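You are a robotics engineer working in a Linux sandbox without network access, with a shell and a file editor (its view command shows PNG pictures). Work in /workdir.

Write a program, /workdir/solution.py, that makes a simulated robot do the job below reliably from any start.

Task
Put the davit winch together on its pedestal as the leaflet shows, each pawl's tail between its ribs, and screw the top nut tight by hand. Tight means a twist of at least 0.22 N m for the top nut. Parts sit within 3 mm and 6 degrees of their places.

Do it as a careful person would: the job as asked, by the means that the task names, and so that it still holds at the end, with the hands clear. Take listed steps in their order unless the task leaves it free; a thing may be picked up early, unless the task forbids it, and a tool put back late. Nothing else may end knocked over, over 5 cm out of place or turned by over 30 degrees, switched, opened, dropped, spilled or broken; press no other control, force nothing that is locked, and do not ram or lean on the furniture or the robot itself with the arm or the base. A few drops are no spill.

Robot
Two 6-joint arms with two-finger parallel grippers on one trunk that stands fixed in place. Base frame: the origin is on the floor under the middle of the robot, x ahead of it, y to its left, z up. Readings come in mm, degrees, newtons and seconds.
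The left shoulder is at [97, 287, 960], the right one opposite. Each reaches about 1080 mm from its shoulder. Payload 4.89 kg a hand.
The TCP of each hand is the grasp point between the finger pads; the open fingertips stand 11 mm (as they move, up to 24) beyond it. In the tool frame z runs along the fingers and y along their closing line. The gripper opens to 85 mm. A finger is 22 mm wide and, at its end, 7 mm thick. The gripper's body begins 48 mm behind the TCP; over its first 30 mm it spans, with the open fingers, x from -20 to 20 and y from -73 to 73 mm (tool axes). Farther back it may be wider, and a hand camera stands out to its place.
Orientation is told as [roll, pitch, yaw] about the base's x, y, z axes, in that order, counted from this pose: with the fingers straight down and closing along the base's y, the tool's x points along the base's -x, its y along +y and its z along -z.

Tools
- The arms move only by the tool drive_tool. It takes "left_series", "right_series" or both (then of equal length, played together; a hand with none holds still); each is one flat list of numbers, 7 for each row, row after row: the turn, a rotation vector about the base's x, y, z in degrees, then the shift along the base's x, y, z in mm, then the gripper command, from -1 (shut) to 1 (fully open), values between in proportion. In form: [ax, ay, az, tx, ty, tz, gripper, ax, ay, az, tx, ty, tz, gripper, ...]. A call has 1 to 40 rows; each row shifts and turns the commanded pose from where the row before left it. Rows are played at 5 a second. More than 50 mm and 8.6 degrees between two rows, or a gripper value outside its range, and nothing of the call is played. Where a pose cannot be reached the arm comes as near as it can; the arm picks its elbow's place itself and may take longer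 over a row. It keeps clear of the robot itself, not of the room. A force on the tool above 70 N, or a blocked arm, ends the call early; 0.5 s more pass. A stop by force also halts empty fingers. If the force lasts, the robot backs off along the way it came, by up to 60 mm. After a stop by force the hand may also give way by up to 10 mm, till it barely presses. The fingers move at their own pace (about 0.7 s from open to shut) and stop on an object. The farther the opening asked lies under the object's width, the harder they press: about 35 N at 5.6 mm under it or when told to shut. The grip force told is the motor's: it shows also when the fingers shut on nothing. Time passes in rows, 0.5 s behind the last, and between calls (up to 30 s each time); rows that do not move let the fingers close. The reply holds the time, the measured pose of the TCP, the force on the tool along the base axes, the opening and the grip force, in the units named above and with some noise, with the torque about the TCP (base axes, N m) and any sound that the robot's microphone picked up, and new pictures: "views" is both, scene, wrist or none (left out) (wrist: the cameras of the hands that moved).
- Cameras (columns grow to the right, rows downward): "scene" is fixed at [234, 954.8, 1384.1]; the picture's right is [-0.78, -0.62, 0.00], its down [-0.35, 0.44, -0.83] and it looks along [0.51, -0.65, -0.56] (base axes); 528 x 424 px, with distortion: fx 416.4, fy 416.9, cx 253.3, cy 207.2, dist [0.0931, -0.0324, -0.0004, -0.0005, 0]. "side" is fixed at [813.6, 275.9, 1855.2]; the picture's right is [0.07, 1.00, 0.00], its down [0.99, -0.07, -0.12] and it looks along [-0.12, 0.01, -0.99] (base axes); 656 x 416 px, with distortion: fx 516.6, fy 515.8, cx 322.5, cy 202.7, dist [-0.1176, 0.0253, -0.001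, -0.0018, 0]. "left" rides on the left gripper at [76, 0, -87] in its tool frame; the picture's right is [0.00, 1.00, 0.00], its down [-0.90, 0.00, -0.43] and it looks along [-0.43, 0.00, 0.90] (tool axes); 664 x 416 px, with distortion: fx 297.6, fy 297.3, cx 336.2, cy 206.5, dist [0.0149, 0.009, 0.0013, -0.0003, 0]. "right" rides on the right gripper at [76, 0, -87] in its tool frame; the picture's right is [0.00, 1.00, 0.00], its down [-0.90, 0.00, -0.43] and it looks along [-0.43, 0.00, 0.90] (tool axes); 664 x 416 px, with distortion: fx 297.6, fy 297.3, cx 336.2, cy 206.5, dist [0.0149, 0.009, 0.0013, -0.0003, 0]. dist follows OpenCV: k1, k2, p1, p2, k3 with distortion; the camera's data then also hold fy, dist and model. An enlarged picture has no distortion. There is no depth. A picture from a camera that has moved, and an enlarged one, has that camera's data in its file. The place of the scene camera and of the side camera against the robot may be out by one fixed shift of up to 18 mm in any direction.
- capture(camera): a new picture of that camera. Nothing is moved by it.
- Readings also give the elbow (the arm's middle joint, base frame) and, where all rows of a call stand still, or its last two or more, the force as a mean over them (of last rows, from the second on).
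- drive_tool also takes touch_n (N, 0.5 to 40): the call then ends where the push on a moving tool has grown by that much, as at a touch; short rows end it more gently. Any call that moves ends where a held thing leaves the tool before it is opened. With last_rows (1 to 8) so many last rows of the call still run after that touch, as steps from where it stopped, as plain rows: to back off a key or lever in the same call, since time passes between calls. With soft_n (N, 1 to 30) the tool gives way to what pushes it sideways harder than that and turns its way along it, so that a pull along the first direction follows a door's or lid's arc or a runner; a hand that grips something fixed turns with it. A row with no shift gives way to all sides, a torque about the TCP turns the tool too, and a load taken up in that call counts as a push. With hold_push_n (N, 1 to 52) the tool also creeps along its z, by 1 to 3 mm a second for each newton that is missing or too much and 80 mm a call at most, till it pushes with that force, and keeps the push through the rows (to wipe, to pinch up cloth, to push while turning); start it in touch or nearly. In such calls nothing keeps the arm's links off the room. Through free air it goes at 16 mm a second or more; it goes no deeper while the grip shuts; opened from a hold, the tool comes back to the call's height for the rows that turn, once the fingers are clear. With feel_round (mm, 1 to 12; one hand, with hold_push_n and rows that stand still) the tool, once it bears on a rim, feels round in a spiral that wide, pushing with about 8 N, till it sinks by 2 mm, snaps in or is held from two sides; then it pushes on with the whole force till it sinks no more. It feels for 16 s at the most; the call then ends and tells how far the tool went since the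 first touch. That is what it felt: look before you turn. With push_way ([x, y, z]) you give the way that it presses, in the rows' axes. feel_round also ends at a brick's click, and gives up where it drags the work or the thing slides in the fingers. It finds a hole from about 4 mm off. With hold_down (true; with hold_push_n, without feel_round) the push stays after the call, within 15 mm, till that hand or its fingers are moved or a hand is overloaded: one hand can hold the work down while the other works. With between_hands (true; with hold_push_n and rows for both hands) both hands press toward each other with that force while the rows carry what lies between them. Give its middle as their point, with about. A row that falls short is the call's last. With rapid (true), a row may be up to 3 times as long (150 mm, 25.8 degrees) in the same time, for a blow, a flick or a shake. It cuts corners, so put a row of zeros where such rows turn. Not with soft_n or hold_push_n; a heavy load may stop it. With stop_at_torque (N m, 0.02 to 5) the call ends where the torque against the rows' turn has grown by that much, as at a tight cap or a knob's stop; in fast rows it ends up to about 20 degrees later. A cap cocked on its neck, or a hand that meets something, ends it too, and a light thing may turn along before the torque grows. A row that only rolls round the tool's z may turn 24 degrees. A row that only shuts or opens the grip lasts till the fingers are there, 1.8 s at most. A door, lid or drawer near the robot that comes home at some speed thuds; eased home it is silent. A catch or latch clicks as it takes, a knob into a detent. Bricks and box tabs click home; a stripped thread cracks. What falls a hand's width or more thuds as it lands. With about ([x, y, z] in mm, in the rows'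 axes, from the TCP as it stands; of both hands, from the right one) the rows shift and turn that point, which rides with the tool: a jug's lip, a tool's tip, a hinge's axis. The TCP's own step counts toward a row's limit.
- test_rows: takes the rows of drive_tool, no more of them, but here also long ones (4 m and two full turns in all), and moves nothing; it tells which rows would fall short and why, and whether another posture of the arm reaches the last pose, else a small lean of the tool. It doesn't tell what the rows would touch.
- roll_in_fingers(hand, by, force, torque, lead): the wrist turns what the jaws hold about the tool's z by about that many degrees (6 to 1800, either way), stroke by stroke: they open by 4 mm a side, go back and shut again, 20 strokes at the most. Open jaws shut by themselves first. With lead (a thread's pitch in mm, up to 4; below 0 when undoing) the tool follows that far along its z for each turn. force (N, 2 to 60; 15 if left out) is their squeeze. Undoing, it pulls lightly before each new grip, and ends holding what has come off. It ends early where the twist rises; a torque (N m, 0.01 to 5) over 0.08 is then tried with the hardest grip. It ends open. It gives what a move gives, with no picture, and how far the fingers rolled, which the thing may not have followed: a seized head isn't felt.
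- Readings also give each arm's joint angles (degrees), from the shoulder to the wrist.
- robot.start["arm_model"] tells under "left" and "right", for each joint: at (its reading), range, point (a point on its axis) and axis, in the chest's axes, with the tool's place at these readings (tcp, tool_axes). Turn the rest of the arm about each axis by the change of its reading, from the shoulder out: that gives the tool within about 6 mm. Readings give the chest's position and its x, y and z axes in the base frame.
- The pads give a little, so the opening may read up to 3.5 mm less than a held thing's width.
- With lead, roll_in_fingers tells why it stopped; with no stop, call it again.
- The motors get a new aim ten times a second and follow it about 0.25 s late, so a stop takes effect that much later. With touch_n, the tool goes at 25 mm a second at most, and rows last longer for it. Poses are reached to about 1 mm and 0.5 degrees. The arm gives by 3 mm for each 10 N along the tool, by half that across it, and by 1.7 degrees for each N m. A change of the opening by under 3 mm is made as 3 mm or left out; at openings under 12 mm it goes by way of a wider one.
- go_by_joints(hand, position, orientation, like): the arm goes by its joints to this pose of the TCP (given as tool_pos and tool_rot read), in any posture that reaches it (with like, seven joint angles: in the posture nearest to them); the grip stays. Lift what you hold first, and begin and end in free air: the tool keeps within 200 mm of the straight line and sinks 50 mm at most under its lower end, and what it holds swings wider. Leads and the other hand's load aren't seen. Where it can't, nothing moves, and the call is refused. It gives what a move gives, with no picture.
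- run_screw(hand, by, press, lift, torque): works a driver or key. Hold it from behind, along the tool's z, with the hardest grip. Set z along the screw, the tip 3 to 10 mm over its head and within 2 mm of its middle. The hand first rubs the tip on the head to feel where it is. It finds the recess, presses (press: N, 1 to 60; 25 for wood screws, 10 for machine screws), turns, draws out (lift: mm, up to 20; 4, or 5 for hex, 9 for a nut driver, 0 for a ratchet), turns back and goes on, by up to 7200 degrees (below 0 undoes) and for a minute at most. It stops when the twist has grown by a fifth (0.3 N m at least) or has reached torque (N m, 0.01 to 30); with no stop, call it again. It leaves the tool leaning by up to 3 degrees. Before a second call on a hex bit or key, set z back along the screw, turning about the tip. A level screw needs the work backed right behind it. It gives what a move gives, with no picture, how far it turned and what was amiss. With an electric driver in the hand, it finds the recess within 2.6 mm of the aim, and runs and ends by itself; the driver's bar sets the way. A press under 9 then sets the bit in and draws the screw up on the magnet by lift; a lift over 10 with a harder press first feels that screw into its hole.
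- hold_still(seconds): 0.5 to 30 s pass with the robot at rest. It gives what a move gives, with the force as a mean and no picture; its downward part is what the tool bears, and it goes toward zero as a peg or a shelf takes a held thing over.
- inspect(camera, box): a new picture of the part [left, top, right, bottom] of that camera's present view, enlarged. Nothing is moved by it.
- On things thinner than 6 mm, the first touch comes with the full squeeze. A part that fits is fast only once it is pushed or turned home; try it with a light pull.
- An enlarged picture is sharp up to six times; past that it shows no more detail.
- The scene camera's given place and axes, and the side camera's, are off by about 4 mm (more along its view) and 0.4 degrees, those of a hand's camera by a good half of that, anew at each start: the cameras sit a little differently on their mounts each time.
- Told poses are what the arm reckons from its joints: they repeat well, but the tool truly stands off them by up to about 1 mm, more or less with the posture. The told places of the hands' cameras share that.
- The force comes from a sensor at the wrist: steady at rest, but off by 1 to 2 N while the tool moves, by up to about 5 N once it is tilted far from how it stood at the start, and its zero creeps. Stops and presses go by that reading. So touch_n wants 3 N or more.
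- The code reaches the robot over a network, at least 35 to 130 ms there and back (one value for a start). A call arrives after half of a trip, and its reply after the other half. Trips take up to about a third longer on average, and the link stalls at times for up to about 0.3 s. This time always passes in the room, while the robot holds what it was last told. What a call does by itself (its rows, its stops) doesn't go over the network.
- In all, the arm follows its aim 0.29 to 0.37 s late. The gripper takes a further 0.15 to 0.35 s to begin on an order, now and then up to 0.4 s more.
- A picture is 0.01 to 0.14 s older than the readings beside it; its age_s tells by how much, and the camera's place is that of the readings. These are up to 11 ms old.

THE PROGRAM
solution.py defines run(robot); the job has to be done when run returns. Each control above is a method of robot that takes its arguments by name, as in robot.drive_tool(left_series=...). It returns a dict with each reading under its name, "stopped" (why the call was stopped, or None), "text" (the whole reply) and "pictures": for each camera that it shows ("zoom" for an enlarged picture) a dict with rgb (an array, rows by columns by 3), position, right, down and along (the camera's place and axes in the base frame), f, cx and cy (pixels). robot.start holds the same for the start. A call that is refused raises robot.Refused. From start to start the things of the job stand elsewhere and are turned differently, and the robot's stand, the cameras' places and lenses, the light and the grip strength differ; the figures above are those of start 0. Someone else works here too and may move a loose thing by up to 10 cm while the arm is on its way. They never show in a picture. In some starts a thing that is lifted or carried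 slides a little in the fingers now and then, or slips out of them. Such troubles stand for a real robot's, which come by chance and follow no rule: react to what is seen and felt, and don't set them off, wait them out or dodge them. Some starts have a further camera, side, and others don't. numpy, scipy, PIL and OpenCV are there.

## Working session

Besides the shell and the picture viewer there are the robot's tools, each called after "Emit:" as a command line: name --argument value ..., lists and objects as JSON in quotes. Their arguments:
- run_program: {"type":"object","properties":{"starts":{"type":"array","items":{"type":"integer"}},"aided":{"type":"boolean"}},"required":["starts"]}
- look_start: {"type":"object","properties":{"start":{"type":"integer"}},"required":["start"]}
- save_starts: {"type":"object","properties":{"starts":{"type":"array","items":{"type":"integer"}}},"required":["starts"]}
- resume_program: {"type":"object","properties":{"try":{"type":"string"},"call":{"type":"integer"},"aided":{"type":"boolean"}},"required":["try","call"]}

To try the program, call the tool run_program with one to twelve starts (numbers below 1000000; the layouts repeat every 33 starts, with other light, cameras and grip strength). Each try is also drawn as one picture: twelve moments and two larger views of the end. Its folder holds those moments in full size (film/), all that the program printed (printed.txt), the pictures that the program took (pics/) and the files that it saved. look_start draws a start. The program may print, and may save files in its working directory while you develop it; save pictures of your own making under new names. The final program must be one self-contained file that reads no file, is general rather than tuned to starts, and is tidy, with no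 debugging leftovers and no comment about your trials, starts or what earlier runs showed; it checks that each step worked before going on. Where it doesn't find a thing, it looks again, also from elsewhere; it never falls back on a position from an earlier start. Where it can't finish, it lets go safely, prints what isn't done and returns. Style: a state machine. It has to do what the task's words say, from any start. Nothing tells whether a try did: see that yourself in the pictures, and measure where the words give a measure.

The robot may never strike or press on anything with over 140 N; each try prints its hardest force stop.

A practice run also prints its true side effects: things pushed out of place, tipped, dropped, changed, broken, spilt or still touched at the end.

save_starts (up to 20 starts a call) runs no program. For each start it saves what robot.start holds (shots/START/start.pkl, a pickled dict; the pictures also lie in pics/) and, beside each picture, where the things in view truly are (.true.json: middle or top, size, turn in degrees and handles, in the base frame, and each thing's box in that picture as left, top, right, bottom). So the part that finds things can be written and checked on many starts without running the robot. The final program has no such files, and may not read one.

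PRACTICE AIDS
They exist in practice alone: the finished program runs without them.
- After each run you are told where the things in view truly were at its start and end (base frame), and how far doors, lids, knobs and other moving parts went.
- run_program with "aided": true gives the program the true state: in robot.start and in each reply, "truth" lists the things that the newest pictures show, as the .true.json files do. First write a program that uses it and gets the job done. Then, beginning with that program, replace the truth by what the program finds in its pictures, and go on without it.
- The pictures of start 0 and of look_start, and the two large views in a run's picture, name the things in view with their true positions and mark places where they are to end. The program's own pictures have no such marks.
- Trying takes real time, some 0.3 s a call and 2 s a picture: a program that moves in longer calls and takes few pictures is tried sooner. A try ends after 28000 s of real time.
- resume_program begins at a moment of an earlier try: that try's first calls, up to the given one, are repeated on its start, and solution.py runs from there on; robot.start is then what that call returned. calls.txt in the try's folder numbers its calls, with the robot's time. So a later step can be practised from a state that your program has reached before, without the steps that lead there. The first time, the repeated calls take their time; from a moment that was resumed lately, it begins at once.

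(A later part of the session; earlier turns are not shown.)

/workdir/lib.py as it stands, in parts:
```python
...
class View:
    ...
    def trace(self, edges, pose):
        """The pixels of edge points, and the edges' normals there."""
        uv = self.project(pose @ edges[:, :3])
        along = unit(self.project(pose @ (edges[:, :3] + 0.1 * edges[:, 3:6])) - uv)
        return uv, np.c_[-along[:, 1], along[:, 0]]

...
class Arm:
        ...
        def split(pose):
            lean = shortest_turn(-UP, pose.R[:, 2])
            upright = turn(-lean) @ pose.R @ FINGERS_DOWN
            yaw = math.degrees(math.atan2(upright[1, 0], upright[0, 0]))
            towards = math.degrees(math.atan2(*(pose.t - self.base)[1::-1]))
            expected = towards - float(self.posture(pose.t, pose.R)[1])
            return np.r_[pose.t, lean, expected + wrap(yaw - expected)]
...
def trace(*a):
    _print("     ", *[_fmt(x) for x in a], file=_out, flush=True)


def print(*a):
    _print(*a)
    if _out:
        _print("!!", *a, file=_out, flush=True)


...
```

Emit:
run_program --starts '[2,4,6,7,8,9,10,17,20,21,28,32]' --aided true

```text
start 2: the program ran to its end; ended at 1142 s after 613 calls; force stops 1, the hardest at 70 N; side effects: none; picture: runs/033_start2/film.png
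truly, at the start (base frame, mm): winch pedestal middle [795.0, 203.0, 794.0], turned -82.0 degrees; gear bush middle [710.0, 55.0, 742.0], turned -90.0 degrees; winch gear middle [770.0, 55.0, 740.0], turned -90.0 degrees; winch pawl middle [710.0, -57.0, 740.0], turned -90.0 degrees; roller bearing middle [845.0, 50.0, 744.0], turned -90.0 degrees; thrust washer middle [923.0, 50.0, 743.0], turned -90.0 degrees; gear bush middle [716.0, 84.0, 742.0], turned -123.0 degrees; winch gear middle [676.0, -2.0, 739.0], turned -113.0 degrees; winch pawl middle [692.0, -118.0, 740.0], turned -4.0 degrees; roller bearing middle [845.0, -25.0, 744.0], turned -90.0 degrees; thrust washer middle [923.0, -30.0, 743.0], turned -90.0 degrees; bearing spacer middle [775.0, -77.0, 742.0], turned -90.0 degrees; winch drum middle [933.0, 556.0, 779.0], turned -36.0 degrees; lower jaw middle [905.0, 380.0, 745.0], turned -90.0 degrees; stripper ring middle [679.0, 422.0, 736.0], turned 12.0 degrees; upper jaw middle [754.0, 544.0, 744.0], turned 138.0 degrees
truly, at the end (base frame, mm): winch pedestal middle [794.0, 201.0, 794.0], turned -80.0 degrees; gear bush middle [800.0, 167.0, 755.0], turned -70.0 degrees; winch gear middle [800.0, 167.0, 754.0], turned 81.0 degrees; winch pawl middle [832.0, 208.0, 753.0], turned -80.0 degrees; roller bearing middle [794.0, 201.0, 781.0], turned -75.0 degrees; thrust washer middle [794.0, 200.0, 844.0], turned -75.0 degrees; gear bush middle [788.0, 235.0, 755.0], turned -107.0 degrees; winch gear middle [787.0, 235.0, 753.0], turned -20.0 degrees; winch pawl middle [757.0, 194.0, 753.0], turned 100.0 degrees; roller bearing middle [795.0, 201.0, 817.0], turned -74.0 degrees; thrust washer middle [794.0, 200.0, 769.0], turned -19.0 degrees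; bearing spacer middle [794.0, 201.0, 799.0], turned -72.0 degrees; winch drum middle [795.0, 201.0, 795.0], turned -49.0 degrees; lower jaw middle [795.0, 201.0, 825.0], turned -88.0 degrees; stripper ring middle [795.0, 201.0, 831.0], turned -4.0 degrees; upper jaw middle [795.0, 201.0, 837.0], turned 104.0 degrees
INSPECT: the bush isn't where it was
ALIGN: the left arm was stopped: stopped in row 6 (left hand): the held thing left the tool; the commanded pose is now the measured one
APPROACH: two pictures of the drum disagree
INSPECT: the drum isn't where it was
Not done: tighten the top nut with the feeder arm straight
real time 2990 cpu 76

start 4: the program ran to its end; ended at 727 s after 326 calls; force stops 0; side effects: none; picture: runs/033_start4/film.png
truly, at the start (base frame, mm): winch pedestal middle [809.0, -7.0, 794.0], turned -92.0 degrees; gear bush middle [708.0, -150.0, 742.0], turned -88.0 degrees; winch gear middle [768.0, -148.0, 740.0], turned -88.0 degrees; winch pawl middle [711.0, -262.0, 740.0], turned -88.0 degrees; roller bearing middle [843.0, -151.0, 744.0], turned -88.0 degrees; thrust washer middle [921.0, -149.0, 743.0], turned -88.0 degrees; gear bush middle [709.0, -200.0, 742.0], turned -88.0 degrees; winch gear middle [770.0, -213.0, 740.0], turned -88.0 degrees; winch pawl middle [713.0, -332.0, 740.0], turned -88.0 degrees; roller bearing middle [767.0, -427.0, 735.0], turned 75.0 degrees; thrust washer middle [923.0, -229.0, 743.0], turned -88.0 degrees; bearing spacer middle [776.0, -280.0, 742.0], turned -88.0 degrees; winch drum middle [945.0, 350.0, 779.0], turned 131.0 degrees; lower jaw middle [905.0, 180.0, 745.0], turned -90.0 degrees; stripper ring middle [684.0, 192.0, 738.0], turned -71.0 degrees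; upper jaw middle [745.0, 333.0, 744.0], turned -90.0 degrees
truly, at the end (base frame, mm): winch pedestal middle [809.0, -7.0, 794.0], turned -92.0 degrees; gear bush middle [811.0, 26.0, 755.0], turned 141.0 degrees; winch gear middle [811.0, 26.0, 754.0], turned -84.0 degrees; winch pawl middle [771.0, -7.0, 753.0], turned 88.0 degrees; roller bearing middle [809.0, -7.0, 781.0], turned -77.0 degrees; thrust washer middle [809.0, -7.0, 769.0], turned -111.0 degrees; gear bush middle [808.0, -42.0, 755.0], turned -52.0 degrees; winch gear middle [808.0, -41.0, 754.0], turned 96.0 degrees; winch pawl middle [847.0, -8.0, 753.0], turned -91.0 degrees; roller bearing middle [810.0, -8.0, 817.0], turned 104.0 degrees; thrust washer middle [923.0, -229.0, 743.0], turned -88.0 degrees; bearing spacer middle [809.0, -7.0, 799.0], turned -77.0 degrees; winch drum middle [810.0, -7.0, 798.0], turned 99.0 degrees; lower jaw middle [920.0, 180.0, 745.0], turned -90.0 degrees; stripper ring middle [699.0, 184.0, 736.0], turned -70.0 degrees; upper jaw middle [761.0, 326.0, 744.0], turned -88.0 degrees
GRASP: the fingers met something on their way to the lower jaw
GRASP: the fingers met something on their way to the lower jaw
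GRASP: the fingers met something on their way to the lower jaw
GRASP: the fingers met something on their way to the lower jaw
GRASP: the fingers met something on their way to the lower jaw
GRASP: the fingers met something on their way to the lower jaw
ALIGN: the lower jaw has swung in the fingers
ALIGN: the lower jaw has swung in the fingers
Not done: seat the lower jaw, seat the stripper ring, seat the upper jaw, seat the washer, seat the feeder arm, seat the shaft, seat the top nut, tighten the top nut with the feeder arm straight
real time 1180 cpu 52

start 6: the program ran to its end; ended at 1170 s after 625 calls; force stops 0; side effects: none; picture: runs/033_start6/film.png
truly, at the start (base frame, mm): winch pedestal middle [774.0, -51.0, 794.0], turned -96.0 degrees; gear bush middle [660.0, -195.0, 742.0], turned -90.0 degrees; winch gear middle [720.0, -195.0, 740.0], turned -90.0 degrees; winch pawl middle [660.0, -307.0, 740.0], turned -90.0 degrees; roller bearing middle [795.0, -200.0, 744.0], turned -90.0 degrees; thrust washer middle [873.0, -200.0, 743.0], turned -90.0 degrees; gear bush middle [675.0, -166.0, 742.0], turned -120.0 degrees; winch gear middle [720.0, -260.0, 740.0], turned -90.0 degrees; winch pawl middle [660.0, -377.0, 740.0], turned -90.0 degrees; roller bearing middle [795.0, -275.0, 744.0], turned -90.0 degrees; thrust washer middle [873.0, -280.0, 743.0], turned -90.0 degrees; bearing spacer middle [725.0, -327.0, 742.0], turned -90.0 degrees; winch drum middle [874.0, 315.0, 779.0], turned -176.0 degrees; lower jaw middle [855.0, 130.0, 745.0], turned -90.0 degrees; stripper ring middle [639.0, 134.0, 739.0], turned 49.0 degrees; upper jaw middle [695.0, 283.0, 744.0], turned -90.0 degrees
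truly, at the end (base frame, mm): winch pedestal middle [772.0, -53.0, 794.0], turned -94.0 degrees; gear bush middle [769.0, -87.0, 755.0], turned 128.0 degrees; winch gear middle [774.0, -19.0, 754.0], turned -72.0 degrees; winch pawl middle [734.0, -51.0, 753.0], turned 87.0 degrees; roller bearing middle [771.0, -54.0, 817.0], turned -74.0 degrees; thrust washer middle [771.0, -53.0, 769.0], turned -35.0 degrees; gear bush middle [774.0, -19.0, 755.0], turned -109.0 degrees; winch gear middle [769.0, -87.0, 754.0], turned 108.0 degrees; winch pawl middle [810.0, -55.0, 753.0], turned -94.0 degrees; roller bearing middle [771.0, -54.0, 781.0], turned -68.0 degrees; thrust washer middle [772.0, -54.0, 844.0], turned -60.0 degrees; bearing spacer middle [772.0, -54.0, 799.0], turned -64.0 degrees; winch drum middle [771.0, -54.0, 795.0], turned 154.0 degrees; lower jaw middle [772.0, -54.0, 825.0], turned -110.0 degrees; stripper ring middle [772.0, -54.0, 831.0], turned 35.0 degrees; upper jaw middle [772.0, -54.0, 837.0], turned -131.0 degrees
ALIGN: the lower jaw has swung in the fingers
Not done: tighten the top nut with the feeder arm straight
real time 3100 cpu 68

start 7: the program ran to its end; ended at 993 s after 434 calls; force stops 0; side effects: none; picture: runs/033_start7/film.png
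truly, at the start (base frame, mm): winch pedestal middle [838.0, -88.0, 794.0], turned -97.0 degrees; gear bush middle [710.0, -245.0, 742.0], turned -90.0 degrees; winch gear middle [672.0, -239.0, 737.0], turned -92.0 degrees; winch pawl middle [697.0, -372.0, 740.0], turned 110.0 degrees; roller bearing middle [845.0, -250.0, 744.0], turned -90.0 degrees; thrust washer middle [923.0, -250.0, 743.0], turned -90.0 degrees; gear bush middle [689.0, -297.0, 742.0], turned 92.0 degrees; winch gear middle [770.0, -310.0, 740.0], turned -90.0 degrees; winch pawl middle [710.0, -427.0, 740.0], turned -90.0 degrees; roller bearing middle [810.0, -528.0, 735.0], turned 87.0 degrees; thrust washer middle [923.0, -330.0, 743.0], turned -90.0 degrees; bearing spacer middle [775.0, -377.0, 742.0], turned -90.0 degrees; winch drum middle [926.0, 210.0, 780.0], turned 155.0 degrees; lower jaw middle [905.0, 80.0, 745.0], turned -90.0 degrees; stripper ring middle [672.0, 24.0, 733.0], turned 2.0 degrees; upper jaw middle [733.0, 187.0, 744.0], turned 141.0 degrees
truly, at the end (base frame, mm): winch pedestal middle [838.0, -88.0, 794.0], turned -97.0 degrees; gear bush middle [842.0, -53.0, 755.0], turned 177.0 degrees; winch gear middle [842.0, -53.0, 753.0], turned -28.0 degrees; winch pawl middle [876.0, -91.0, 753.0], turned -97.0 degrees; roller bearing middle [838.0, -87.0, 781.0], turned -91.0 degrees; thrust washer middle [838.0, -87.0, 843.0], turned -88.0 degrees; gear bush middle [834.0, -122.0, 755.0], turned 81.0 degrees; winch gear middle [834.0, -122.0, 753.0], turned 121.0 degrees; winch pawl middle [800.0, -84.0, 753.0], turned 84.0 degrees; roller bearing middle [838.0, -87.0, 817.0], turned 118.0 degrees; thrust washer middle [838.0, -87.0, 769.0], turned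 -70.0 degrees; bearing spacer middle [837.0, -88.0, 799.0], turned -119.0 degrees; winch drum middle [838.0, -88.0, 795.0], turned 124.0 degrees; lower jaw middle [838.0, -87.0, 825.0], turned -119.0 degrees; stripper ring middle [838.0, -87.0, 831.0], turned -13.0 degrees; upper jaw middle [838.0, -88.0, 837.0], turned 58.0 degrees
APPROACH: two pictures of the bush disagree
INSPECT: the bush isn't where it was
The winch is together and its top nut is tight.
real time 1911 cpu 73

start 8: the program ran to its end; ended at 1060 s after 617 calls; force stops 0; side effects: none; picture: runs/033_start8/film.png
truly, at the start (base frame, mm): winch pedestal middle [778.0, -57.0, 794.0], turned -89.0 degrees; gear bush middle [660.0, -195.0, 742.0], turned -90.0 degrees; winch gear middle [720.0, -195.0, 740.0], turned -90.0 degrees; winch pawl middle [660.0, -307.0, 740.0], turned -90.0 degrees; roller bearing middle [795.0, -200.0, 744.0], turned -90.0 degrees; thrust washer middle [873.0, -200.0, 743.0], turned -90.0 degrees; gear bush middle [660.0, -245.0, 742.0], turned -90.0 degrees; winch gear middle [720.0, -260.0, 740.0], turned -90.0 degrees; winch pawl middle [660.0, -377.0, 740.0], turned -90.0 degrees; roller bearing middle [795.0, -275.0, 744.0], turned -90.0 degrees; thrust washer middle [873.0, -280.0, 743.0], turned -90.0 degrees; bearing spacer middle [725.0, -327.0, 742.0], turned -90.0 degrees; winch drum middle [902.0, 342.0, 777.0], turned -83.0 degrees; lower jaw middle [871.0, 203.0, 742.0], turned 125.0 degrees; stripper ring middle [694.0, 192.0, 740.0], turned 173.0 degrees; upper jaw middle [695.0, 283.0, 744.0], turned -90.0 degrees
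truly, at the end (base frame, mm): winch pedestal middle [778.0, -57.0, 794.0], turned -89.0 degrees; gear bush middle [779.0, -91.0, 755.0], turned 106.0 degrees; winch gear middle [777.0, -23.0, 754.0], turned -67.0 degrees; winch pawl middle [739.0, -58.0, 753.0], turned 92.0 degrees; roller bearing middle [777.0, -57.0, 817.0], turned -83.0 degrees; thrust washer middle [873.0, -200.0, 743.0], turned -90.0 degrees; gear bush middle [778.0, -23.0, 755.0], turned -67.0 degrees; winch gear middle [778.0, -91.0, 754.0], turned 113.0 degrees; winch pawl middle [816.0, -55.0, 753.0], turned -89.0 degrees; roller bearing middle [778.0, -57.0, 781.0], turned -29.0 degrees; thrust washer middle [778.0, -57.0, 769.0], turned -60.0 degrees; bearing spacer middle [778.0, -57.0, 799.0], turned -97.0 degrees; winch drum middle [778.0, -57.0, 796.0], turned -109.0 degrees; lower jaw middle [875.0, 183.0, 742.0], turned 105.0 degrees; stripper ring middle [694.0, 192.0, 740.0], turned 173.0 degrees; upper jaw middle [695.0, 283.0, 744.0], turned -90.0 degrees
ALIGN: the right arm was stopped: stopped in row 10 (right hand): the held thing left the tool; the commanded pose is now the measured one
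INSPECT: the drum isn't where it was
INSPECT: the drum isn't where it was
INSPECT: the drum isn't where it was
INSPECT: the drum isn't where it was
INSPECT: the drum isn't where it was
ALIGN: the left arm was stopped: stopped in row 4 (left hand): the held thing left the tool; the commanded pose is now the measured one
ALIGN: the lower jaw has swung in the fingers
INSERT: the lower jaw didn't go home
ALIGN: the lower jaw wasn't seen in the fingers
ALIGN: the lower jaw has swung in the fingers
INSERT: the lower jaw didn't go home
INSERT: the lower jaw didn't go home
ALIGN: the lower jaw has swung in the fingers
Not done: seat the lower jaw, seat the stripper ring, seat the upper jaw, seat the washer, seat the feeder arm, seat the shaft, seat the top nut, tighten the top nut with the feeder arm straight
real time 1969 cpu 68

start 9: the program ran to its end; ended at 1176 s after 546 calls; force stops 0; side effects: none; picture: runs/033_start9/film.png
truly, at the start (base frame, mm): winch pedestal middle [834.0, 123.0, 794.0], turned -87.0 degrees; gear bush middle [710.0, -45.0, 742.0], turned -90.0 degrees; winch gear middle [770.0, -45.0, 740.0], turned -90.0 degrees; winch pawl middle [710.0, -157.0, 740.0], turned -90.0 degrees; roller bearing middle [845.0, -50.0, 744.0], turned -90.0 degrees; thrust washer middle [923.0, -50.0, 743.0], turned -90.0 degrees; gear bush middle [710.0, -95.0, 742.0], turned -90.0 degrees; winch gear middle [770.0, -110.0, 740.0], turned -90.0 degrees; winch pawl middle [710.0, -227.0, 740.0], turned -90.0 degrees; roller bearing middle [845.0, -125.0, 744.0], turned -90.0 degrees; thrust washer middle [923.0, -130.0, 743.0], turned -90.0 degrees; bearing spacer middle [775.0, -177.0, 742.0], turned -90.0 degrees; winch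 drum middle [899.0, 424.0, 780.0], turned -85.0 degrees; lower jaw middle [905.0, 280.0, 745.0], turned -90.0 degrees; stripper ring middle [673.0, 223.0, 733.0], turned 49.0 degrees; upper jaw middle [745.0, 433.0, 744.0], turned -90.0 degrees
truly, at the end (base frame, mm): winch pedestal middle [834.0, 123.0, 794.0], turned -87.0 degrees; gear bush middle [836.0, 89.0, 755.0], turned -73.0 degrees; winch gear middle [833.0, 157.0, 753.0], turned -66.0 degrees; winch pawl middle [873.0, 126.0, 753.0], turned -87.0 degrees; roller bearing middle [834.0, 123.0, 781.0], turned -80.0 degrees; thrust washer middle [834.0, 123.0, 844.0], turned -83.0 degrees; gear bush middle [833.0, 157.0, 755.0], turned -66.0 degrees; winch gear middle [836.0, 90.0, 754.0], turned -109.0 degrees; winch pawl middle [796.0, 120.0, 753.0], turned 94.0 degrees; roller bearing middle [834.0, 123.0, 817.0], turned -73.0 degrees; thrust washer middle [834.0, 123.0, 769.0], turned -110.0 degrees; bearing spacer middle [834.0, 123.0, 799.0], turned -45.0 degrees; winch drum middle [834.0, 123.0, 795.0], turned -114.0 degrees; lower jaw middle [834.0, 123.0, 825.0], turned -103.0 degrees; stripper ring middle [834.0, 123.0, 831.0], turned 47.0 degrees; upper jaw middle [834.0, 123.0, 837.0], turned -114.0 degrees
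APPROACH: two pictures of the bush disagree
APPROACH: two pictures of the bush disagree
INSPECT: the bush isn't where it was
GRASP: the stripper ring isn't in the fingers
ALIGN: the upper jaw has swung in the fingers
Not done: tighten the top nut with the feeder arm straight
real time 2688 cpu 80

start 10: the program ran to its end; ended at 1168 s after 603 calls; force stops 0; side effects: none; picture: runs/033_start10/film.png
truly, at the start (base frame, mm): winch pedestal middle [843.0, 159.0, 794.0], turned -82.0 degrees; gear bush middle [760.0, 5.0, 742.0], turned -90.0 degrees; winch gear middle [820.0, 5.0, 740.0], turned -90.0 degrees; winch pawl middle [760.0, -107.0, 740.0], turned -90.0 degrees; roller bearing middle [895.0, 0.0, 744.0], turned -90.0 degrees; thrust washer middle [973.0, 0.0, 743.0], turned -90.0 degrees; gear bush middle [760.0, -45.0, 742.0], turned -90.0 degrees; winch gear middle [820.0, -60.0, 740.0], turned -90.0 degrees; winch pawl middle [760.0, -177.0, 740.0], turned -90.0 degrees; roller bearing middle [895.0, -75.0, 744.0], turned -90.0 degrees; thrust washer middle [973.0, -80.0, 743.0], turned -90.0 degrees; bearing spacer middle [825.0, -127.0, 742.0], turned -90.0 degrees; winch drum middle [960.0, 502.0, 780.0], turned -156.0 degrees; lower jaw middle [955.0, 330.0, 745.0], turned -90.0 degrees; stripper ring middle [731.0, 304.0, 736.0], turned -90.0 degrees; upper jaw middle [801.0, 512.0, 744.0], turned -23.0 degrees
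truly, at the end (base frame, mm): winch pedestal middle [843.0, 154.0, 794.0], turned -79.0 degrees; gear bush middle [836.0, 187.0, 755.0], turned 152.0 degrees; winch gear middle [836.0, 188.0, 754.0], turned -71.0 degrees; winch pawl middle [880.0, 162.0, 753.0], turned -79.0 degrees; roller bearing middle [843.0, 154.0, 817.0], turned -73.0 degrees; thrust washer middle [843.0, 153.0, 769.0], turned -102.0 degrees; gear bush middle [849.0, 120.0, 755.0], turned 102.0 degrees; winch gear middle [850.0, 120.0, 754.0], turned 64.0 degrees; winch pawl middle [805.0, 146.0, 753.0], turned 102.0 degrees; roller bearing middle [843.0, 154.0, 781.0], turned -61.0 degrees; thrust washer middle [842.0, 154.0, 844.0], turned -60.0 degrees; bearing spacer middle [843.0, 154.0, 799.0], turned -60.0 degrees; winch drum middle [843.0, 153.0, 795.0], turned -166.0 degrees; lower jaw middle [843.0, 154.0, 825.0], turned -91.0 degrees; stripper ring middle [844.0, 154.0, 831.0], turned -89.0 degrees; upper jaw middle [844.0, 153.0, 837.0], turned -81.0 degrees
INSPECT: the bush isn't where it was
ALIGN: the lower jaw has swung in the fingers
Not done: tighten the top nut with the feeder arm straight
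real time 3029 cpu 76

start 17: the program ran to its end; ended at 1201 s after 677 calls; force stops 0; side effects: none; picture: runs/033_start17/film.png
truly, at the start (base frame, mm): winch pedestal middle [818.0, 17.0, 794.0], turned -93.0 degrees; gear bush middle [710.0, -145.0, 742.0], turned -90.0 degrees; winch gear middle [770.0, -145.0, 740.0], turned -90.0 degrees; winch pawl middle [710.0, -257.0, 740.0], turned -90.0 degrees; roller bearing middle [845.0, -150.0, 744.0], turned -90.0 degrees; thrust washer middle [923.0, -150.0, 743.0], turned -90.0 degrees; gear bush middle [710.0, -195.0, 742.0], turned -90.0 degrees; winch gear middle [770.0, -210.0, 740.0], turned -90.0 degrees; winch pawl middle [710.0, -327.0, 740.0], turned -90.0 degrees; roller bearing middle [845.0, -225.0, 744.0], turned -90.0 degrees; thrust washer middle [923.0, -230.0, 743.0], turned -90.0 degrees; bearing spacer middle [775.0, -277.0, 742.0], turned -90.0 degrees; winch drum middle [943.0, 346.0, 779.0], turned -13.0 degrees; lower jaw middle [905.0, 180.0, 745.0], turned -90.0 degrees; stripper ring middle [709.0, 198.0, 740.0], turned -171.0 degrees; upper jaw middle [776.0, 326.0, 744.0], turned 91.0 degrees
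truly, at the end (base frame, mm): winch pedestal middle [817.0, 8.0, 794.0], turned -88.0 degrees; gear bush middle [815.0, 43.0, 755.0], turned 150.0 degrees; winch gear middle [815.0, 43.0, 754.0], turned -80.0 degrees; winch pawl middle [779.0, 6.0, 753.0], turned 92.0 degrees; roller bearing middle [816.0, 8.0, 781.0], turned -76.0 degrees; thrust washer middle [816.0, 8.0, 843.0], turned -83.0 degrees; gear bush middle [818.0, -26.0, 755.0], turned -166.0 degrees; winch gear middle [819.0, -26.0, 754.0], turned 101.0 degrees; roller bearing middle [816.0, 8.0, 817.0], turned -54.0 degrees; thrust washer middle [816.0, 8.0, 769.0], turned -77.0 degrees; bearing spacer middle [817.0, 8.0, 799.0], turned -67.0 degrees; winch drum middle [816.0, 8.0, 795.0], turned -32.0 degrees; lower jaw middle [816.0, 8.0, 825.0], turned -135.0 degrees; stripper ring middle [816.0, 8.0, 831.0], turned 168.0 degrees; upper jaw middle [816.0, 8.0, 837.0], turned 75.0 degrees; feeder arm middle [805.0, 9.0, 840.0], turned -94.0 degrees
ALIGN: the lower jaw has swung in the fingers
Not done: tighten the top nut with the feeder arm straight
real time 3369 cpu 78

start 20: the program ran to its end; ended at 351 s after 148 calls; force stops 0; side effects: none; picture: runs/033_start20/film.png
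truly, at the start (base frame, mm): winch pedestal middle [642.0, -421.0, 794.0], turned -137.0 degrees; gear bush middle [467.0, -437.0, 742.0], turned 33.0 degrees; winch gear middle [513.0, -505.0, 740.0], turned -135.0 degrees; winch pawl middle [391.0, -542.0, 740.0], turned -135.0 degrees; roller bearing middle [562.0, -562.0, 744.0], turned -135.0 degrees; thrust washer middle [618.0, -617.0, 743.0], turned -135.0 degrees; gear bush middle [435.0, -498.0, 742.0], turned -135.0 degrees; winch gear middle [467.0, -551.0, 740.0], turned -135.0 degrees; winch pawl middle [342.0, -592.0, 740.0], turned -135.0 degrees; roller bearing middle [509.0, -615.0, 744.0], turned -135.0 degrees; thrust washer middle [561.0, -674.0, 743.0], turned -135.0 degrees; bearing spacer middle [423.0, -602.0, 742.0], turned -135.0 degrees; winch drum middle [1011.0, -285.0, 777.0], turned -58.0 degrees; lower jaw middle [838.0, -371.0, 745.0], turned -135.0 degrees; stripper ring middle [813.0, -266.0, 736.0], turned 55.0 degrees; upper jaw middle [833.0, -150.0, 744.0], turned -135.0 degrees
truly, at the end (base frame, mm): winch pedestal middle [642.0, -421.0, 794.0], turned -137.0 degrees; gear bush middle [667.0, -398.0, 755.0], turned 24.0 degrees; winch gear middle [617.0, -444.0, 755.0], turned 58.0 degrees; winch pawl middle [391.0, -542.0, 740.0], turned -135.0 degrees; roller bearing middle [562.0, -562.0, 744.0], turned -135.0 degrees; thrust washer middle [618.0, -617.0, 743.0], turned -135.0 degrees; gear bush middle [617.0, -444.0, 755.0], turned 85.0 degrees; winch gear middle [667.0, -398.0, 754.0], turned 0.0 degrees; winch pawl middle [342.0, -592.0, 740.0], turned -135.0 degrees; roller bearing middle [509.0, -615.0, 744.0], turned -135.0 degrees; thrust washer middle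 [561.0, -674.0, 743.0], turned -135.0 degrees; bearing spacer middle [423.0, -602.0, 742.0], turned -135.0 degrees; winch drum middle [1011.0, -285.0, 777.0], turned -58.0 degrees; lower jaw middle [838.0, -371.0, 745.0], turned -135.0 degrees; stripper ring middle [813.0, -266.0, 736.0], turned 55.0 degrees; upper jaw middle [833.0, -150.0, 744.0], turned -135.0 degrees
VERIFY: the gear doesn't sit in its place
APPROACH: there is no way to grip the gear
APPROACH: there is no way to grip the gear
APPROACH: there is no way to grip the gear
APPROACH: there is no way to grip the gear
INSPECT: the gear isn't where it was
APPROACH: there is no way to grip the gear
APPROACH: there is no way to grip the gear
Not done: seat the gear, seat the pawl, seat the pawl, seat the washer, seat the bearing, seat the spacer, seat the bearing, seat the drum, seat the lower jaw, seat the stripper ring, seat the upper jaw, seat the washer, seat the feeder arm, seat the shaft, seat the top nut, tighten the top nut with the feeder arm straight
real time 494 cpu 49

start 21: the program ran to its end; ended at 1056 s after 500 calls; force stops 0; side effects: none; picture: runs/033_start21/film.png
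truly, at the start (base frame, mm): winch pedestal middle [732.0, -44.0, 794.0], turned -84.0 degrees; gear bush middle [647.0, -168.0, 742.0], turned 83.0 degrees; winch gear middle [619.0, -240.0, 737.0], turned -87.0 degrees; winch pawl middle [648.0, -285.0, 740.0], turned -83.0 degrees; roller bearing middle [795.0, -200.0, 744.0], turned -90.0 degrees; thrust washer middle [873.0, -200.0, 743.0], turned -90.0 degrees; gear bush middle [660.0, -245.0, 742.0], turned -90.0 degrees; winch gear middle [720.0, -260.0, 740.0], turned -90.0 degrees; winch pawl middle [660.0, -377.0, 740.0], turned -90.0 degrees; roller bearing middle [795.0, -275.0, 744.0], turned -90.0 degrees; thrust washer middle [873.0, -280.0, 743.0], turned -90.0 degrees; bearing spacer middle [725.0, -327.0, 742.0], turned -90.0 degrees; winch drum middle [871.0, 283.0, 780.0], turned -109.0 degrees; lower jaw middle [855.0, 130.0, 745.0], turned -90.0 degrees; stripper ring middle [680.0, 175.0, 743.0], turned -90.0 degrees; upper jaw middle [675.0, 305.0, 742.0], turned 134.0 degrees
truly, at the end (base frame, mm): winch pedestal middle [732.0, -44.0, 794.0], turned -84.0 degrees; gear bush middle [729.0, -10.0, 755.0], turned 87.0 degrees; winch gear middle [729.0, -10.0, 753.0], turned 15.0 degrees; winch pawl middle [770.0, -40.0, 753.0], turned -85.0 degrees; roller bearing middle [731.0, -44.0, 817.0], turned -89.0 degrees; thrust washer middle [731.0, -45.0, 843.0], turned -91.0 degrees; gear bush middle [735.0, -78.0, 755.0], turned 162.0 degrees; winch gear middle [735.0, -78.0, 754.0], turned 88.0 degrees; winch pawl middle [694.0, -49.0, 753.0], turned 96.0 degrees; roller bearing middle [731.0, -44.0, 781.0], turned -44.0 degrees; thrust washer middle [731.0, -43.0, 769.0], turned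 -78.0 degrees; bearing spacer middle [732.0, -44.0, 799.0], turned -104.0 degrees; winch drum middle [732.0, -44.0, 795.0], turned -147.0 degrees; lower jaw middle [732.0, -44.0, 825.0], turned -115.0 degrees; stripper ring middle [732.0, -44.0, 831.0], turned -113.0 degrees; upper jaw middle [731.0, -44.0, 837.0], turned 95.0 degrees
ALIGN: the lower jaw has swung in the fingers
ALIGN: the upper jaw has swung in the fingers
ALIGN: the right arm was stopped: stopped in row 8 (right hand): the held thing left the tool; the commanded pose is now the measured one
The winch is together and its top nut is tight.
real time 2243 cpu 68

start 28: the program ran to its end; ended at 1096 s after 620 calls; force stops 0; side effects: none; picture: runs/033_start28/film.png
truly, at the start (base frame, mm): winch pedestal middle [733.0, 390.0, 794.0], turned -35.0 degrees; gear bush middle [746.0, 187.0, 742.0], turned -45.0 degrees; winch gear middle [788.0, 230.0, 740.0], turned -45.0 degrees; winch pawl middle [825.0, 108.0, 740.0], turned -45.0 degrees; roller bearing middle [845.0, 279.0, 744.0], turned -45.0 degrees; thrust washer middle [900.0, 334.0, 743.0], turned -45.0 degrees; gear bush middle [780.0, 129.0, 742.0], turned -166.0 degrees; winch gear middle [834.0, 184.0, 740.0], turned -45.0 degrees; winch pawl middle [875.0, 58.0, 740.0], turned -45.0 degrees; roller bearing middle [898.0, 226.0, 744.0], turned -45.0 degrees; thrust washer middle [957.0, 278.0, 743.0], turned -45.0 degrees; bearing spacer middle [885.0, 140.0, 742.0], turned -45.0 degrees; winch drum middle [614.0, 690.0, 779.0], turned -50.0 degrees; lower jaw middle [654.0, 555.0, 745.0], turned -45.0 degrees; stripper ring middle [467.0, 435.0, 739.0], turned 48.0 degrees; upper jaw middle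 [513.0, 588.0, 737.0], turned -180.0 degrees
truly, at the end (base frame, mm): winch pedestal middle [736.0, 387.0, 794.0], turned -33.0 degrees; gear bush middle [765.0, 369.0, 755.0], turned -155.0 degrees; winch gear middle [707.0, 405.0, 754.0], turned -174.0 degrees; winch pawl middle [716.0, 354.0, 753.0], turned 148.0 degrees; roller bearing middle [735.0, 387.0, 781.0], turned -33.0 degrees; thrust washer middle [737.0, 386.0, 844.0], turned -27.0 degrees; gear bush middle [707.0, 405.0, 755.0], turned 79.0 degrees; winch gear middle [765.0, 369.0, 754.0], turned 169.0 degrees; winch pawl middle [756.0, 419.0, 753.0], turned -32.0 degrees; roller bearing middle [736.0, 386.0, 817.0], turned -20.0 degrees; thrust washer middle [736.0, 387.0, 769.0], turned 20.0 degrees; bearing spacer middle [736.0, 386.0, 799.0], turned -28.0 degrees; winch drum middle [736.0, 386.0, 795.0], turned -75.0 degrees; lower jaw middle [736.0, 387.0, 825.0], turned -53.0 degrees; stripper ring middle [736.0, 387.0, 831.0], turned 50.0 degrees; upper jaw middle [736.0, 387.0, 837.0], turned 169.0 degrees
ALIGN: the lower jaw has swung in the fingers
ALIGN: the upper jaw has swung in the fingers
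Not done: tighten the top nut with the feeder arm straight
real time 3130 cpu 68

start 32: the program ran to its end; ended at 1181 s after 621 calls; force stops 0; side effects: none; picture: runs/033_start32/film.png
truly, at the start (base frame, mm): winch pedestal middle [820.0, -36.0, 794.0], turned -85.0 degrees; gear bush middle [691.0, -188.0, 742.0], turned -149.0 degrees; winch gear middle [770.0, -195.0, 740.0], turned -90.0 degrees; winch pawl middle [710.0, -307.0, 740.0], turned -90.0 degrees; roller bearing middle [845.0, -200.0, 744.0], turned -90.0 degrees; thrust washer middle [923.0, -200.0, 743.0], turned -90.0 degrees; gear bush middle [710.0, -245.0, 742.0], turned -90.0 degrees; winch gear middle [770.0, -260.0, 740.0], turned -90.0 degrees; winch pawl middle [710.0, -377.0, 740.0], turned -90.0 degrees; roller bearing middle [844.0, -468.0, 735.0], turned -83.0 degrees; thrust washer middle [923.0, -280.0, 743.0], turned -90.0 degrees; bearing spacer middle [775.0, -327.0, 742.0], turned -90.0 degrees; winch drum middle [892.0, 267.0, 780.0], turned -90.0 degrees; lower jaw middle [929.0, 153.0, 742.0], turned -89.0 degrees; stripper ring middle [704.0, 185.0, 740.0], turned 141.0 degrees; upper jaw middle [745.0, 283.0, 744.0], turned -90.0 degrees
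truly, at the end (base frame, mm): winch pedestal middle [818.0, -43.0, 794.0], turned -80.0 degrees; gear bush middle [812.0, -9.0, 755.0], turned 102.0 degrees; winch gear middle [812.0, -10.0, 753.0], turned -72.0 degrees; winch pawl middle [781.0, -51.0, 753.0], turned 100.0 degrees; roller bearing middle [817.0, -43.0, 781.0], turned -66.0 degrees; thrust washer middle [818.0, -43.0, 844.0], turned -80.0 degrees; gear bush middle [823.0, -77.0, 755.0], turned -161.0 degrees; winch gear middle [823.0, -77.0, 753.0], turned 62.0 degrees; winch pawl middle [855.0, -36.0, 753.0], turned -80.0 degrees; roller bearing middle [817.0, -43.0, 817.0], turned -44.0 degrees; thrust washer middle [817.0, -43.0, 769.0], turned -94.0 degrees; bearing spacer middle [817.0, -43.0, 799.0], turned -64.0 degrees; winch drum middle [817.0, -44.0, 795.0], turned -121.0 degrees; lower jaw middle [817.0, -43.0, 825.0], turned -111.0 degrees; stripper ring middle [817.0, -44.0, 831.0], turned 104.0 degrees; upper jaw middle [817.0, -43.0, 837.0], turned -155.0 degrees
ALIGN: the lower jaw has swung in the fingers
Not done: tighten the top nut with the feeder arm straight
real time 2996 cpu 73
```

```bash
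cd /workdir
cat > tools/nut.sh <<'EOF'
#!/bin/bash
sed -n '/TIGHTEN/,$p' /workdir/runs/$1/trace.txt | grep -v "pedestal 0\|^\[.*TIGHTEN\|REVIEW\|before" | python3 -c "
import sys,re
out=[];steps=[]
for l in sys.stdin:
    T=dict(re.findall(r'\( ?(er arm|op nut|destal) (-?\d+)',l)); ft='f%s n%s'%(T.get('er arm'),T.get('op nut')); w=l.split()
    if w[0]=='turned': steps.append(w[2][1:] if w[2][0]=='0' else w[2]); continue
    if steps: out.append('['+' '.join(steps)+']'); steps=[]
    if w[0]=='POLICY' and not out: out.append('P'+w[1])
    if w[0]=='brisk' and 'True' in l: out.append('snug@%d %s'%(float(w[1]),ft))
    if w[0] in('fast','rolled','after'): out.append(w[0]+' '+ft+';')
    if w[0]=='waited': out.append('\n   pinch F%.0f '%(sum(float(x.strip('()'))**2 for x in w[2:4])**.5)+ft)
print(' '.join(out))
"
EOF
chmod +x tools/nut.sh; for s in 7 17 9 21 28 2 10; do echo -n "$s: "; tools/nut.sh 033_start$s; done
```

```text
7: P0 snug@49 fNone nNone fast fNone nNone; [.26 .15 .15 .46 .57] after fNone nNone;
17: P0 snug@50 fNone nNone fast fNone nNone; [.16 .12 .43 .39 .13 .30 .20 .12 .37 .29 .25 .30 .19 .11 .47 .35 .24 .32 .19 .38 .55] after fNone nNone; 
   pinch F5 fNone nNone [.20 -0.07 .33 .34 .39 .16 .24 .11 .31 .38 .33 .11 .27 .06 .40 .35 .21 .32 .24 -0.03 .51] after fNone nNone; 
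   pinch F7 fNone nNone [.23 .14 .15 .32 .29 .15 .29 .20 .12 .37 .31 .17 .38 .18 .21 .49] after fNone nNone; 
   pinch F8 fNone nNone [.29 .18 -0.05 .36 .32 .17 .27 .20 .17 .38 .37 .17 .30 .17 .27 .47 .44 .23 .29 .05 .58] after fNone nNone; 
   pinch F4 fNone nNone
9: P1 snug@-20 fNone nNone rolled fNone nNone; [1.10 .73] after fNone nNone; 
   pinch F1 fNone nNone [.69 .74] after fNone nNone; 
   pinch F1 fNone nNone [.71 .70] after fNone nNone; 
   pinch F2 fNone nNone [.65 .73] after fNone nNone; 
   pinch F1 fNone nNone
21: P1 snug@37 fNone nNone rolled fNone nNone; [.32 .43 .45 .49] after fNone nNone; 
   pinch F2 fNone nNone [.19 .32 .44 .50] after fNone nNone;
28: P1 snug@36 fNone nNone rolled fNone nNone; [.20 .10 -0.01 .26 .37 .32 .26 .24 .28 -0.05 .48] after fNone nNone; 
   pinch F6 fNone nNone [.15 .12 .14 .32 .35 .40 .21 .34 .19 .31 .17 .04 .35 .46 .23 .27 -0.01 .51] after fNone nNone; 
   pinch F6 fNone nNone [.36 .38 .16 .24 .14 .05 .39 .34 .19 .34 .15 .15 .49] after fNone nNone; 
   pinch F5 fNone nNone [.41 .32 .09 .30 .05 .10 .39 .45 .16 .22 .14 .20 .33 .39 .27 .26 -0.04 .58] after fNone nNone; 
   pinch F5 fNone nNone
2: P2 snug@26 fNone nNone fast fNone nNone; after fNone nNone; 
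   pinch F2 fNone nNone [.18 .22 .21 .24 .24 .19 .03 .12 .30 .37 .33 .30 .20 .33 .04 .48] after fNone nNone; 
   pinch F2 fNone nNone [.30 .18 .15 .32 .37 .35 .33 .15 .32 .12 .12 .39 .43 .41 .36 .04 .55] after fNone nNone; 
   pinch F1 fNone nNone [.31 .31 .22 .19 .09 .35 .35 .15 .35 .26 .02 .38 .42 .25 .43 .22 .25 .59] after fNone nNone; 
   pinch F2 fNone nNone
10: P2 snug@23 fNone nNone fast fNone nNone; after fNone nNone; 
   pinch F2 fNone nNone [.13 .17 .20 .21 .16 .14 .12 .30 .33 .37 .34 .13 .15 .26 .19 .19 .55] after fNone nNone; 
   pinch F4 fNone nNone [.21 .15 .14 .27 .31 .19 .27 .17 .25 .14 .15 .40 .40 .20 .36 .13 .39 .54] after fNone nNone; 
   pinch F6 fNone nNone [.37 .33 .28 .25 .18 .13 .38 .30 .20 .33 .25 .29 .57] after fNone nNone; 
   pinch F7 fNone nNone
```

```bash
cd /workdir && sed -n '/TIGHTEN/,$p' runs/033_start17/trace.txt | grep -v "pedestal 0" | sed 's/  */ /g; s/(pedestal[^)]*)//; s/(destal[^)]*)//' | cut -c1-120 | sed -n '3,56p'; for s in 7 9 21; do echo $s; sed -n '/TIGHTEN/,$p' runs/033_start$s/trace.txt | grep "sits\|rolled\|waited" | sed 's/  */ /g' | cut -c1-190 | head -6; done
```

```text
 before ( (er jaw 169))
 brisk 150.23 50.80 (-1.10 0.70 2.00) (-0.05 -0.08 0.06) False ( (er jaw 169))
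 brisk 150.06 50.40 (-1.20 -0.50 3.60) (0.05 -0.14 0.05) False ( (er jaw 168))
 brisk 150.11 50.40 (0.90 0.70 1.80) (-0.06 0.06 0.02) False ( (er jaw 168))
 brisk 50.57 50.40 (-0.40 0.30 -0.40) (0.08 -0.07 -0.22) True ( (er jaw 167))
 fast -88.29 (-0.01 -0.11 0.24) 52.00 ( (er jaw 166))
 turned -82.19 0.16 51.60 (0.80 -0.30 0.00) ( (er jaw 166))
 turned -76.29 0.12 50.40 (-2.10 0.70 0.90) ( (er jaw 166))
 turned -70.76 0.43 50.80 (1.00 1.20 0.20) ( (er jaw 165))
 turned -64.32 0.39 51.60 (-0.90 -0.30 0.00) ( (er jaw 164))
 turned -58.02 0.13 52.00 (-0.70 0.00 0.70) ( (er jaw 163))
 turned -52.11 0.30 52.00 (-0.40 0.20 -0.50) ( (er jaw 163))
 turned -46.51 0.20 51.60 (-0.20 -0.50 -0.40) ( (er jaw 162))
 turned -39.81 0.12 50.40 (0.50 -1.10 -0.80) ( (er jaw 162))
 turned -34.81 0.37 50.80 (-0.30 -0.10 -0.40) ( (er jaw 161))
 turned -28.31 0.29 51.60 (-0.60 -0.80 -0.50) ( (er jaw 161))
 turned -22.14 0.25 52.00 (-1.20 1.60 1.20) ( (er jaw 160))
 turned -16.64 0.30 52.00 (-1.40 0.30 0.30) ( (er jaw 159))
 turned -9.95 0.19 51.20 (-1.00 0.00 -0.60) ( (er jaw 159))
 turned -3.96 0.11 50.40 (-0.60 -0.80 -0.10) ( (er jaw 159))
 turned 1.04 0.47 50.80 (-0.30 1.50 -0.30) ( (er jaw 158))
 turned 7.94 0.35 51.60 (-1.20 -0.10 -0.10) ( (er jaw 157))
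 turned 14.00 0.24 52.00 (-0.20 0.90 0.10) ( (er jaw 157))
 turned 19.30 0.32 52.00 (-0.80 -0.20 -0.40) ( (er jaw 156))
 turned 26.01 0.19 51.20 (-0.80 -0.90 0.30) ( (er jaw 156))
 turned 31.50 0.38 50.40 (-2.30 -1.00 0.30) ( (er jaw 156))
 turned 37.31 0.55 51.20 (-0.80 0.00 0.00) ( (er jaw 156))
 after ( (er jaw 156))
[474] t984 REVIEW 
 sits 0.95 [-0.01 -0.11 -0.47 0.15 0.14 -0. ]
 sits 0.82 [ -0.18 -0.21 -0.82 0.03 0.46 -14.88]
[478] t988 STRAIGHTEN 
 pinched 20.80 (-11.00 16.40 6.50) (0.36 0.06 -0.17) ( (er jaw 162))
 waited 18.40 (-5.10 1.80 3.30) (-0.07 -0.02 -0.20) ( (er jaw 167))
[488] t1005 TIGHTEN 
 POLICY 0
 before ( (er jaw 167))
 turned -144.63 0.20 51.60 (-0.50 -0.20 0.90) ( (er jaw 167))
 turned -137.51 -0.07 50.80 (-2.20 -0.70 1.30) ( (er jaw 167))
 turned -132.80 0.33 50.40 (-1.70 0.10 0.60) ( (er jaw 166))
 turned -125.89 0.34 51.20 (-1.90 0.00 -0.50) ( (er jaw 165))
 turned -120.08 0.39 51.60 (-0.30 0.30 -0.40) ( (er jaw 164))
 turned -113.67 0.16 52.00 (0.80 0.00 -0.40) ( (er jaw 163))
 turned -108.36 0.24 51.60 (-0.30 0.10 0.10) ( (er jaw 163))
 turned -101.66 0.11 51.20 (-0.70 0.10 -0.40) ( (er jaw 163))
 turned -96.55 0.31 50.40 (-0.10 -0.10 0.40) ( (er jaw 162))
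 turned -89.84 0.38 51.20 (-0.40 0.20 -0.30) ( (er jaw 161))
 turned -84.23 0.33 51.60 (-0.10 0.50 0.10) ( (er jaw 161))
 turned -77.78 0.11 52.00 (-0.40 -0.60 -1.00) ( (er jaw 160))
 turned -72.17 0.27 51.60 (2.00 0.30 -0.80) ( (er jaw 160))
 turned -65.39 0.06 50.80 (0.40 -0.10 -0.60) ( (er jaw 160))
 turned -60.78 0.40 50.40 (0.10 0.90 0.30) ( (er jaw 159))
 turned -54.13 0.35 51.20 (-2.30 -1.10 -0.10) ( (er jaw 158))
 turned -47.82 0.21 52.00 (-0.90 0.20 0.40) ( (er jaw 158))
7
 sits 0.93 [-0.14 0.39 -0.47 -0.27 -0.03 2.63]
 sits 0.86 [ 0.23 0.32 -0.59 -1.47 -0.22 -3.61]
9
 rolled .0] chest axes: [[1.0, 0.0, 0.0], [0.0, 1.0, 0.0], [0.0, 0.0, 1.0]] fingers rolled: 20.0 strokes: 2 stopped: the twist at the wrist rose to the torque asked for ((destal 0) (er jaw -
 sits 0.94 [ 0.52 0.64 0.19 -0.26 0.33 0.83]
 sits 0.90 [-0.2 0.2 -0.01 -0.25 0.17 5.69]
 waited 18.00 (0.00 0.60 1.50) (-0.03 0.14 0.07) ((destal 0) (er jaw -26))
 sits 0.94 [-0.11 0.31 0.09 -0.12 -0.19 0.2 ]
 sits 0.91 [-0.26 0.3 -0.32 -0.29 0.81 5.97]
21
 rolled .0] chest axes: [[1.0, 0.0, 0.0], [0.0, 1.0, 0.0], [0.0, 0.0, 1.0]] fingers rolled: 46.0 strokes: 2 stopped: the twist at the wrist rose to the torque asked for ((destal 1) (er jaw 1
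 sits 0.94 [ 0.16 0.13 -0.42 -0.19 0.1 -0.06]
 sits 0.87 [ -0.25 -0.33 -0.22 0.31 -0.27 -10.34]
 waited 17.80 (-2.30 0.30 1.00) (-0.08 0.35 -0.06) ((destal 1) (er jaw -175))
 sits 0.92 [ 0.12 0.22 -0.6 -0.27 0.12 -0.06]
 sits 0.92 [-0.24 -0.47 -0.51 -0.36 -0.02 -3.98]
```

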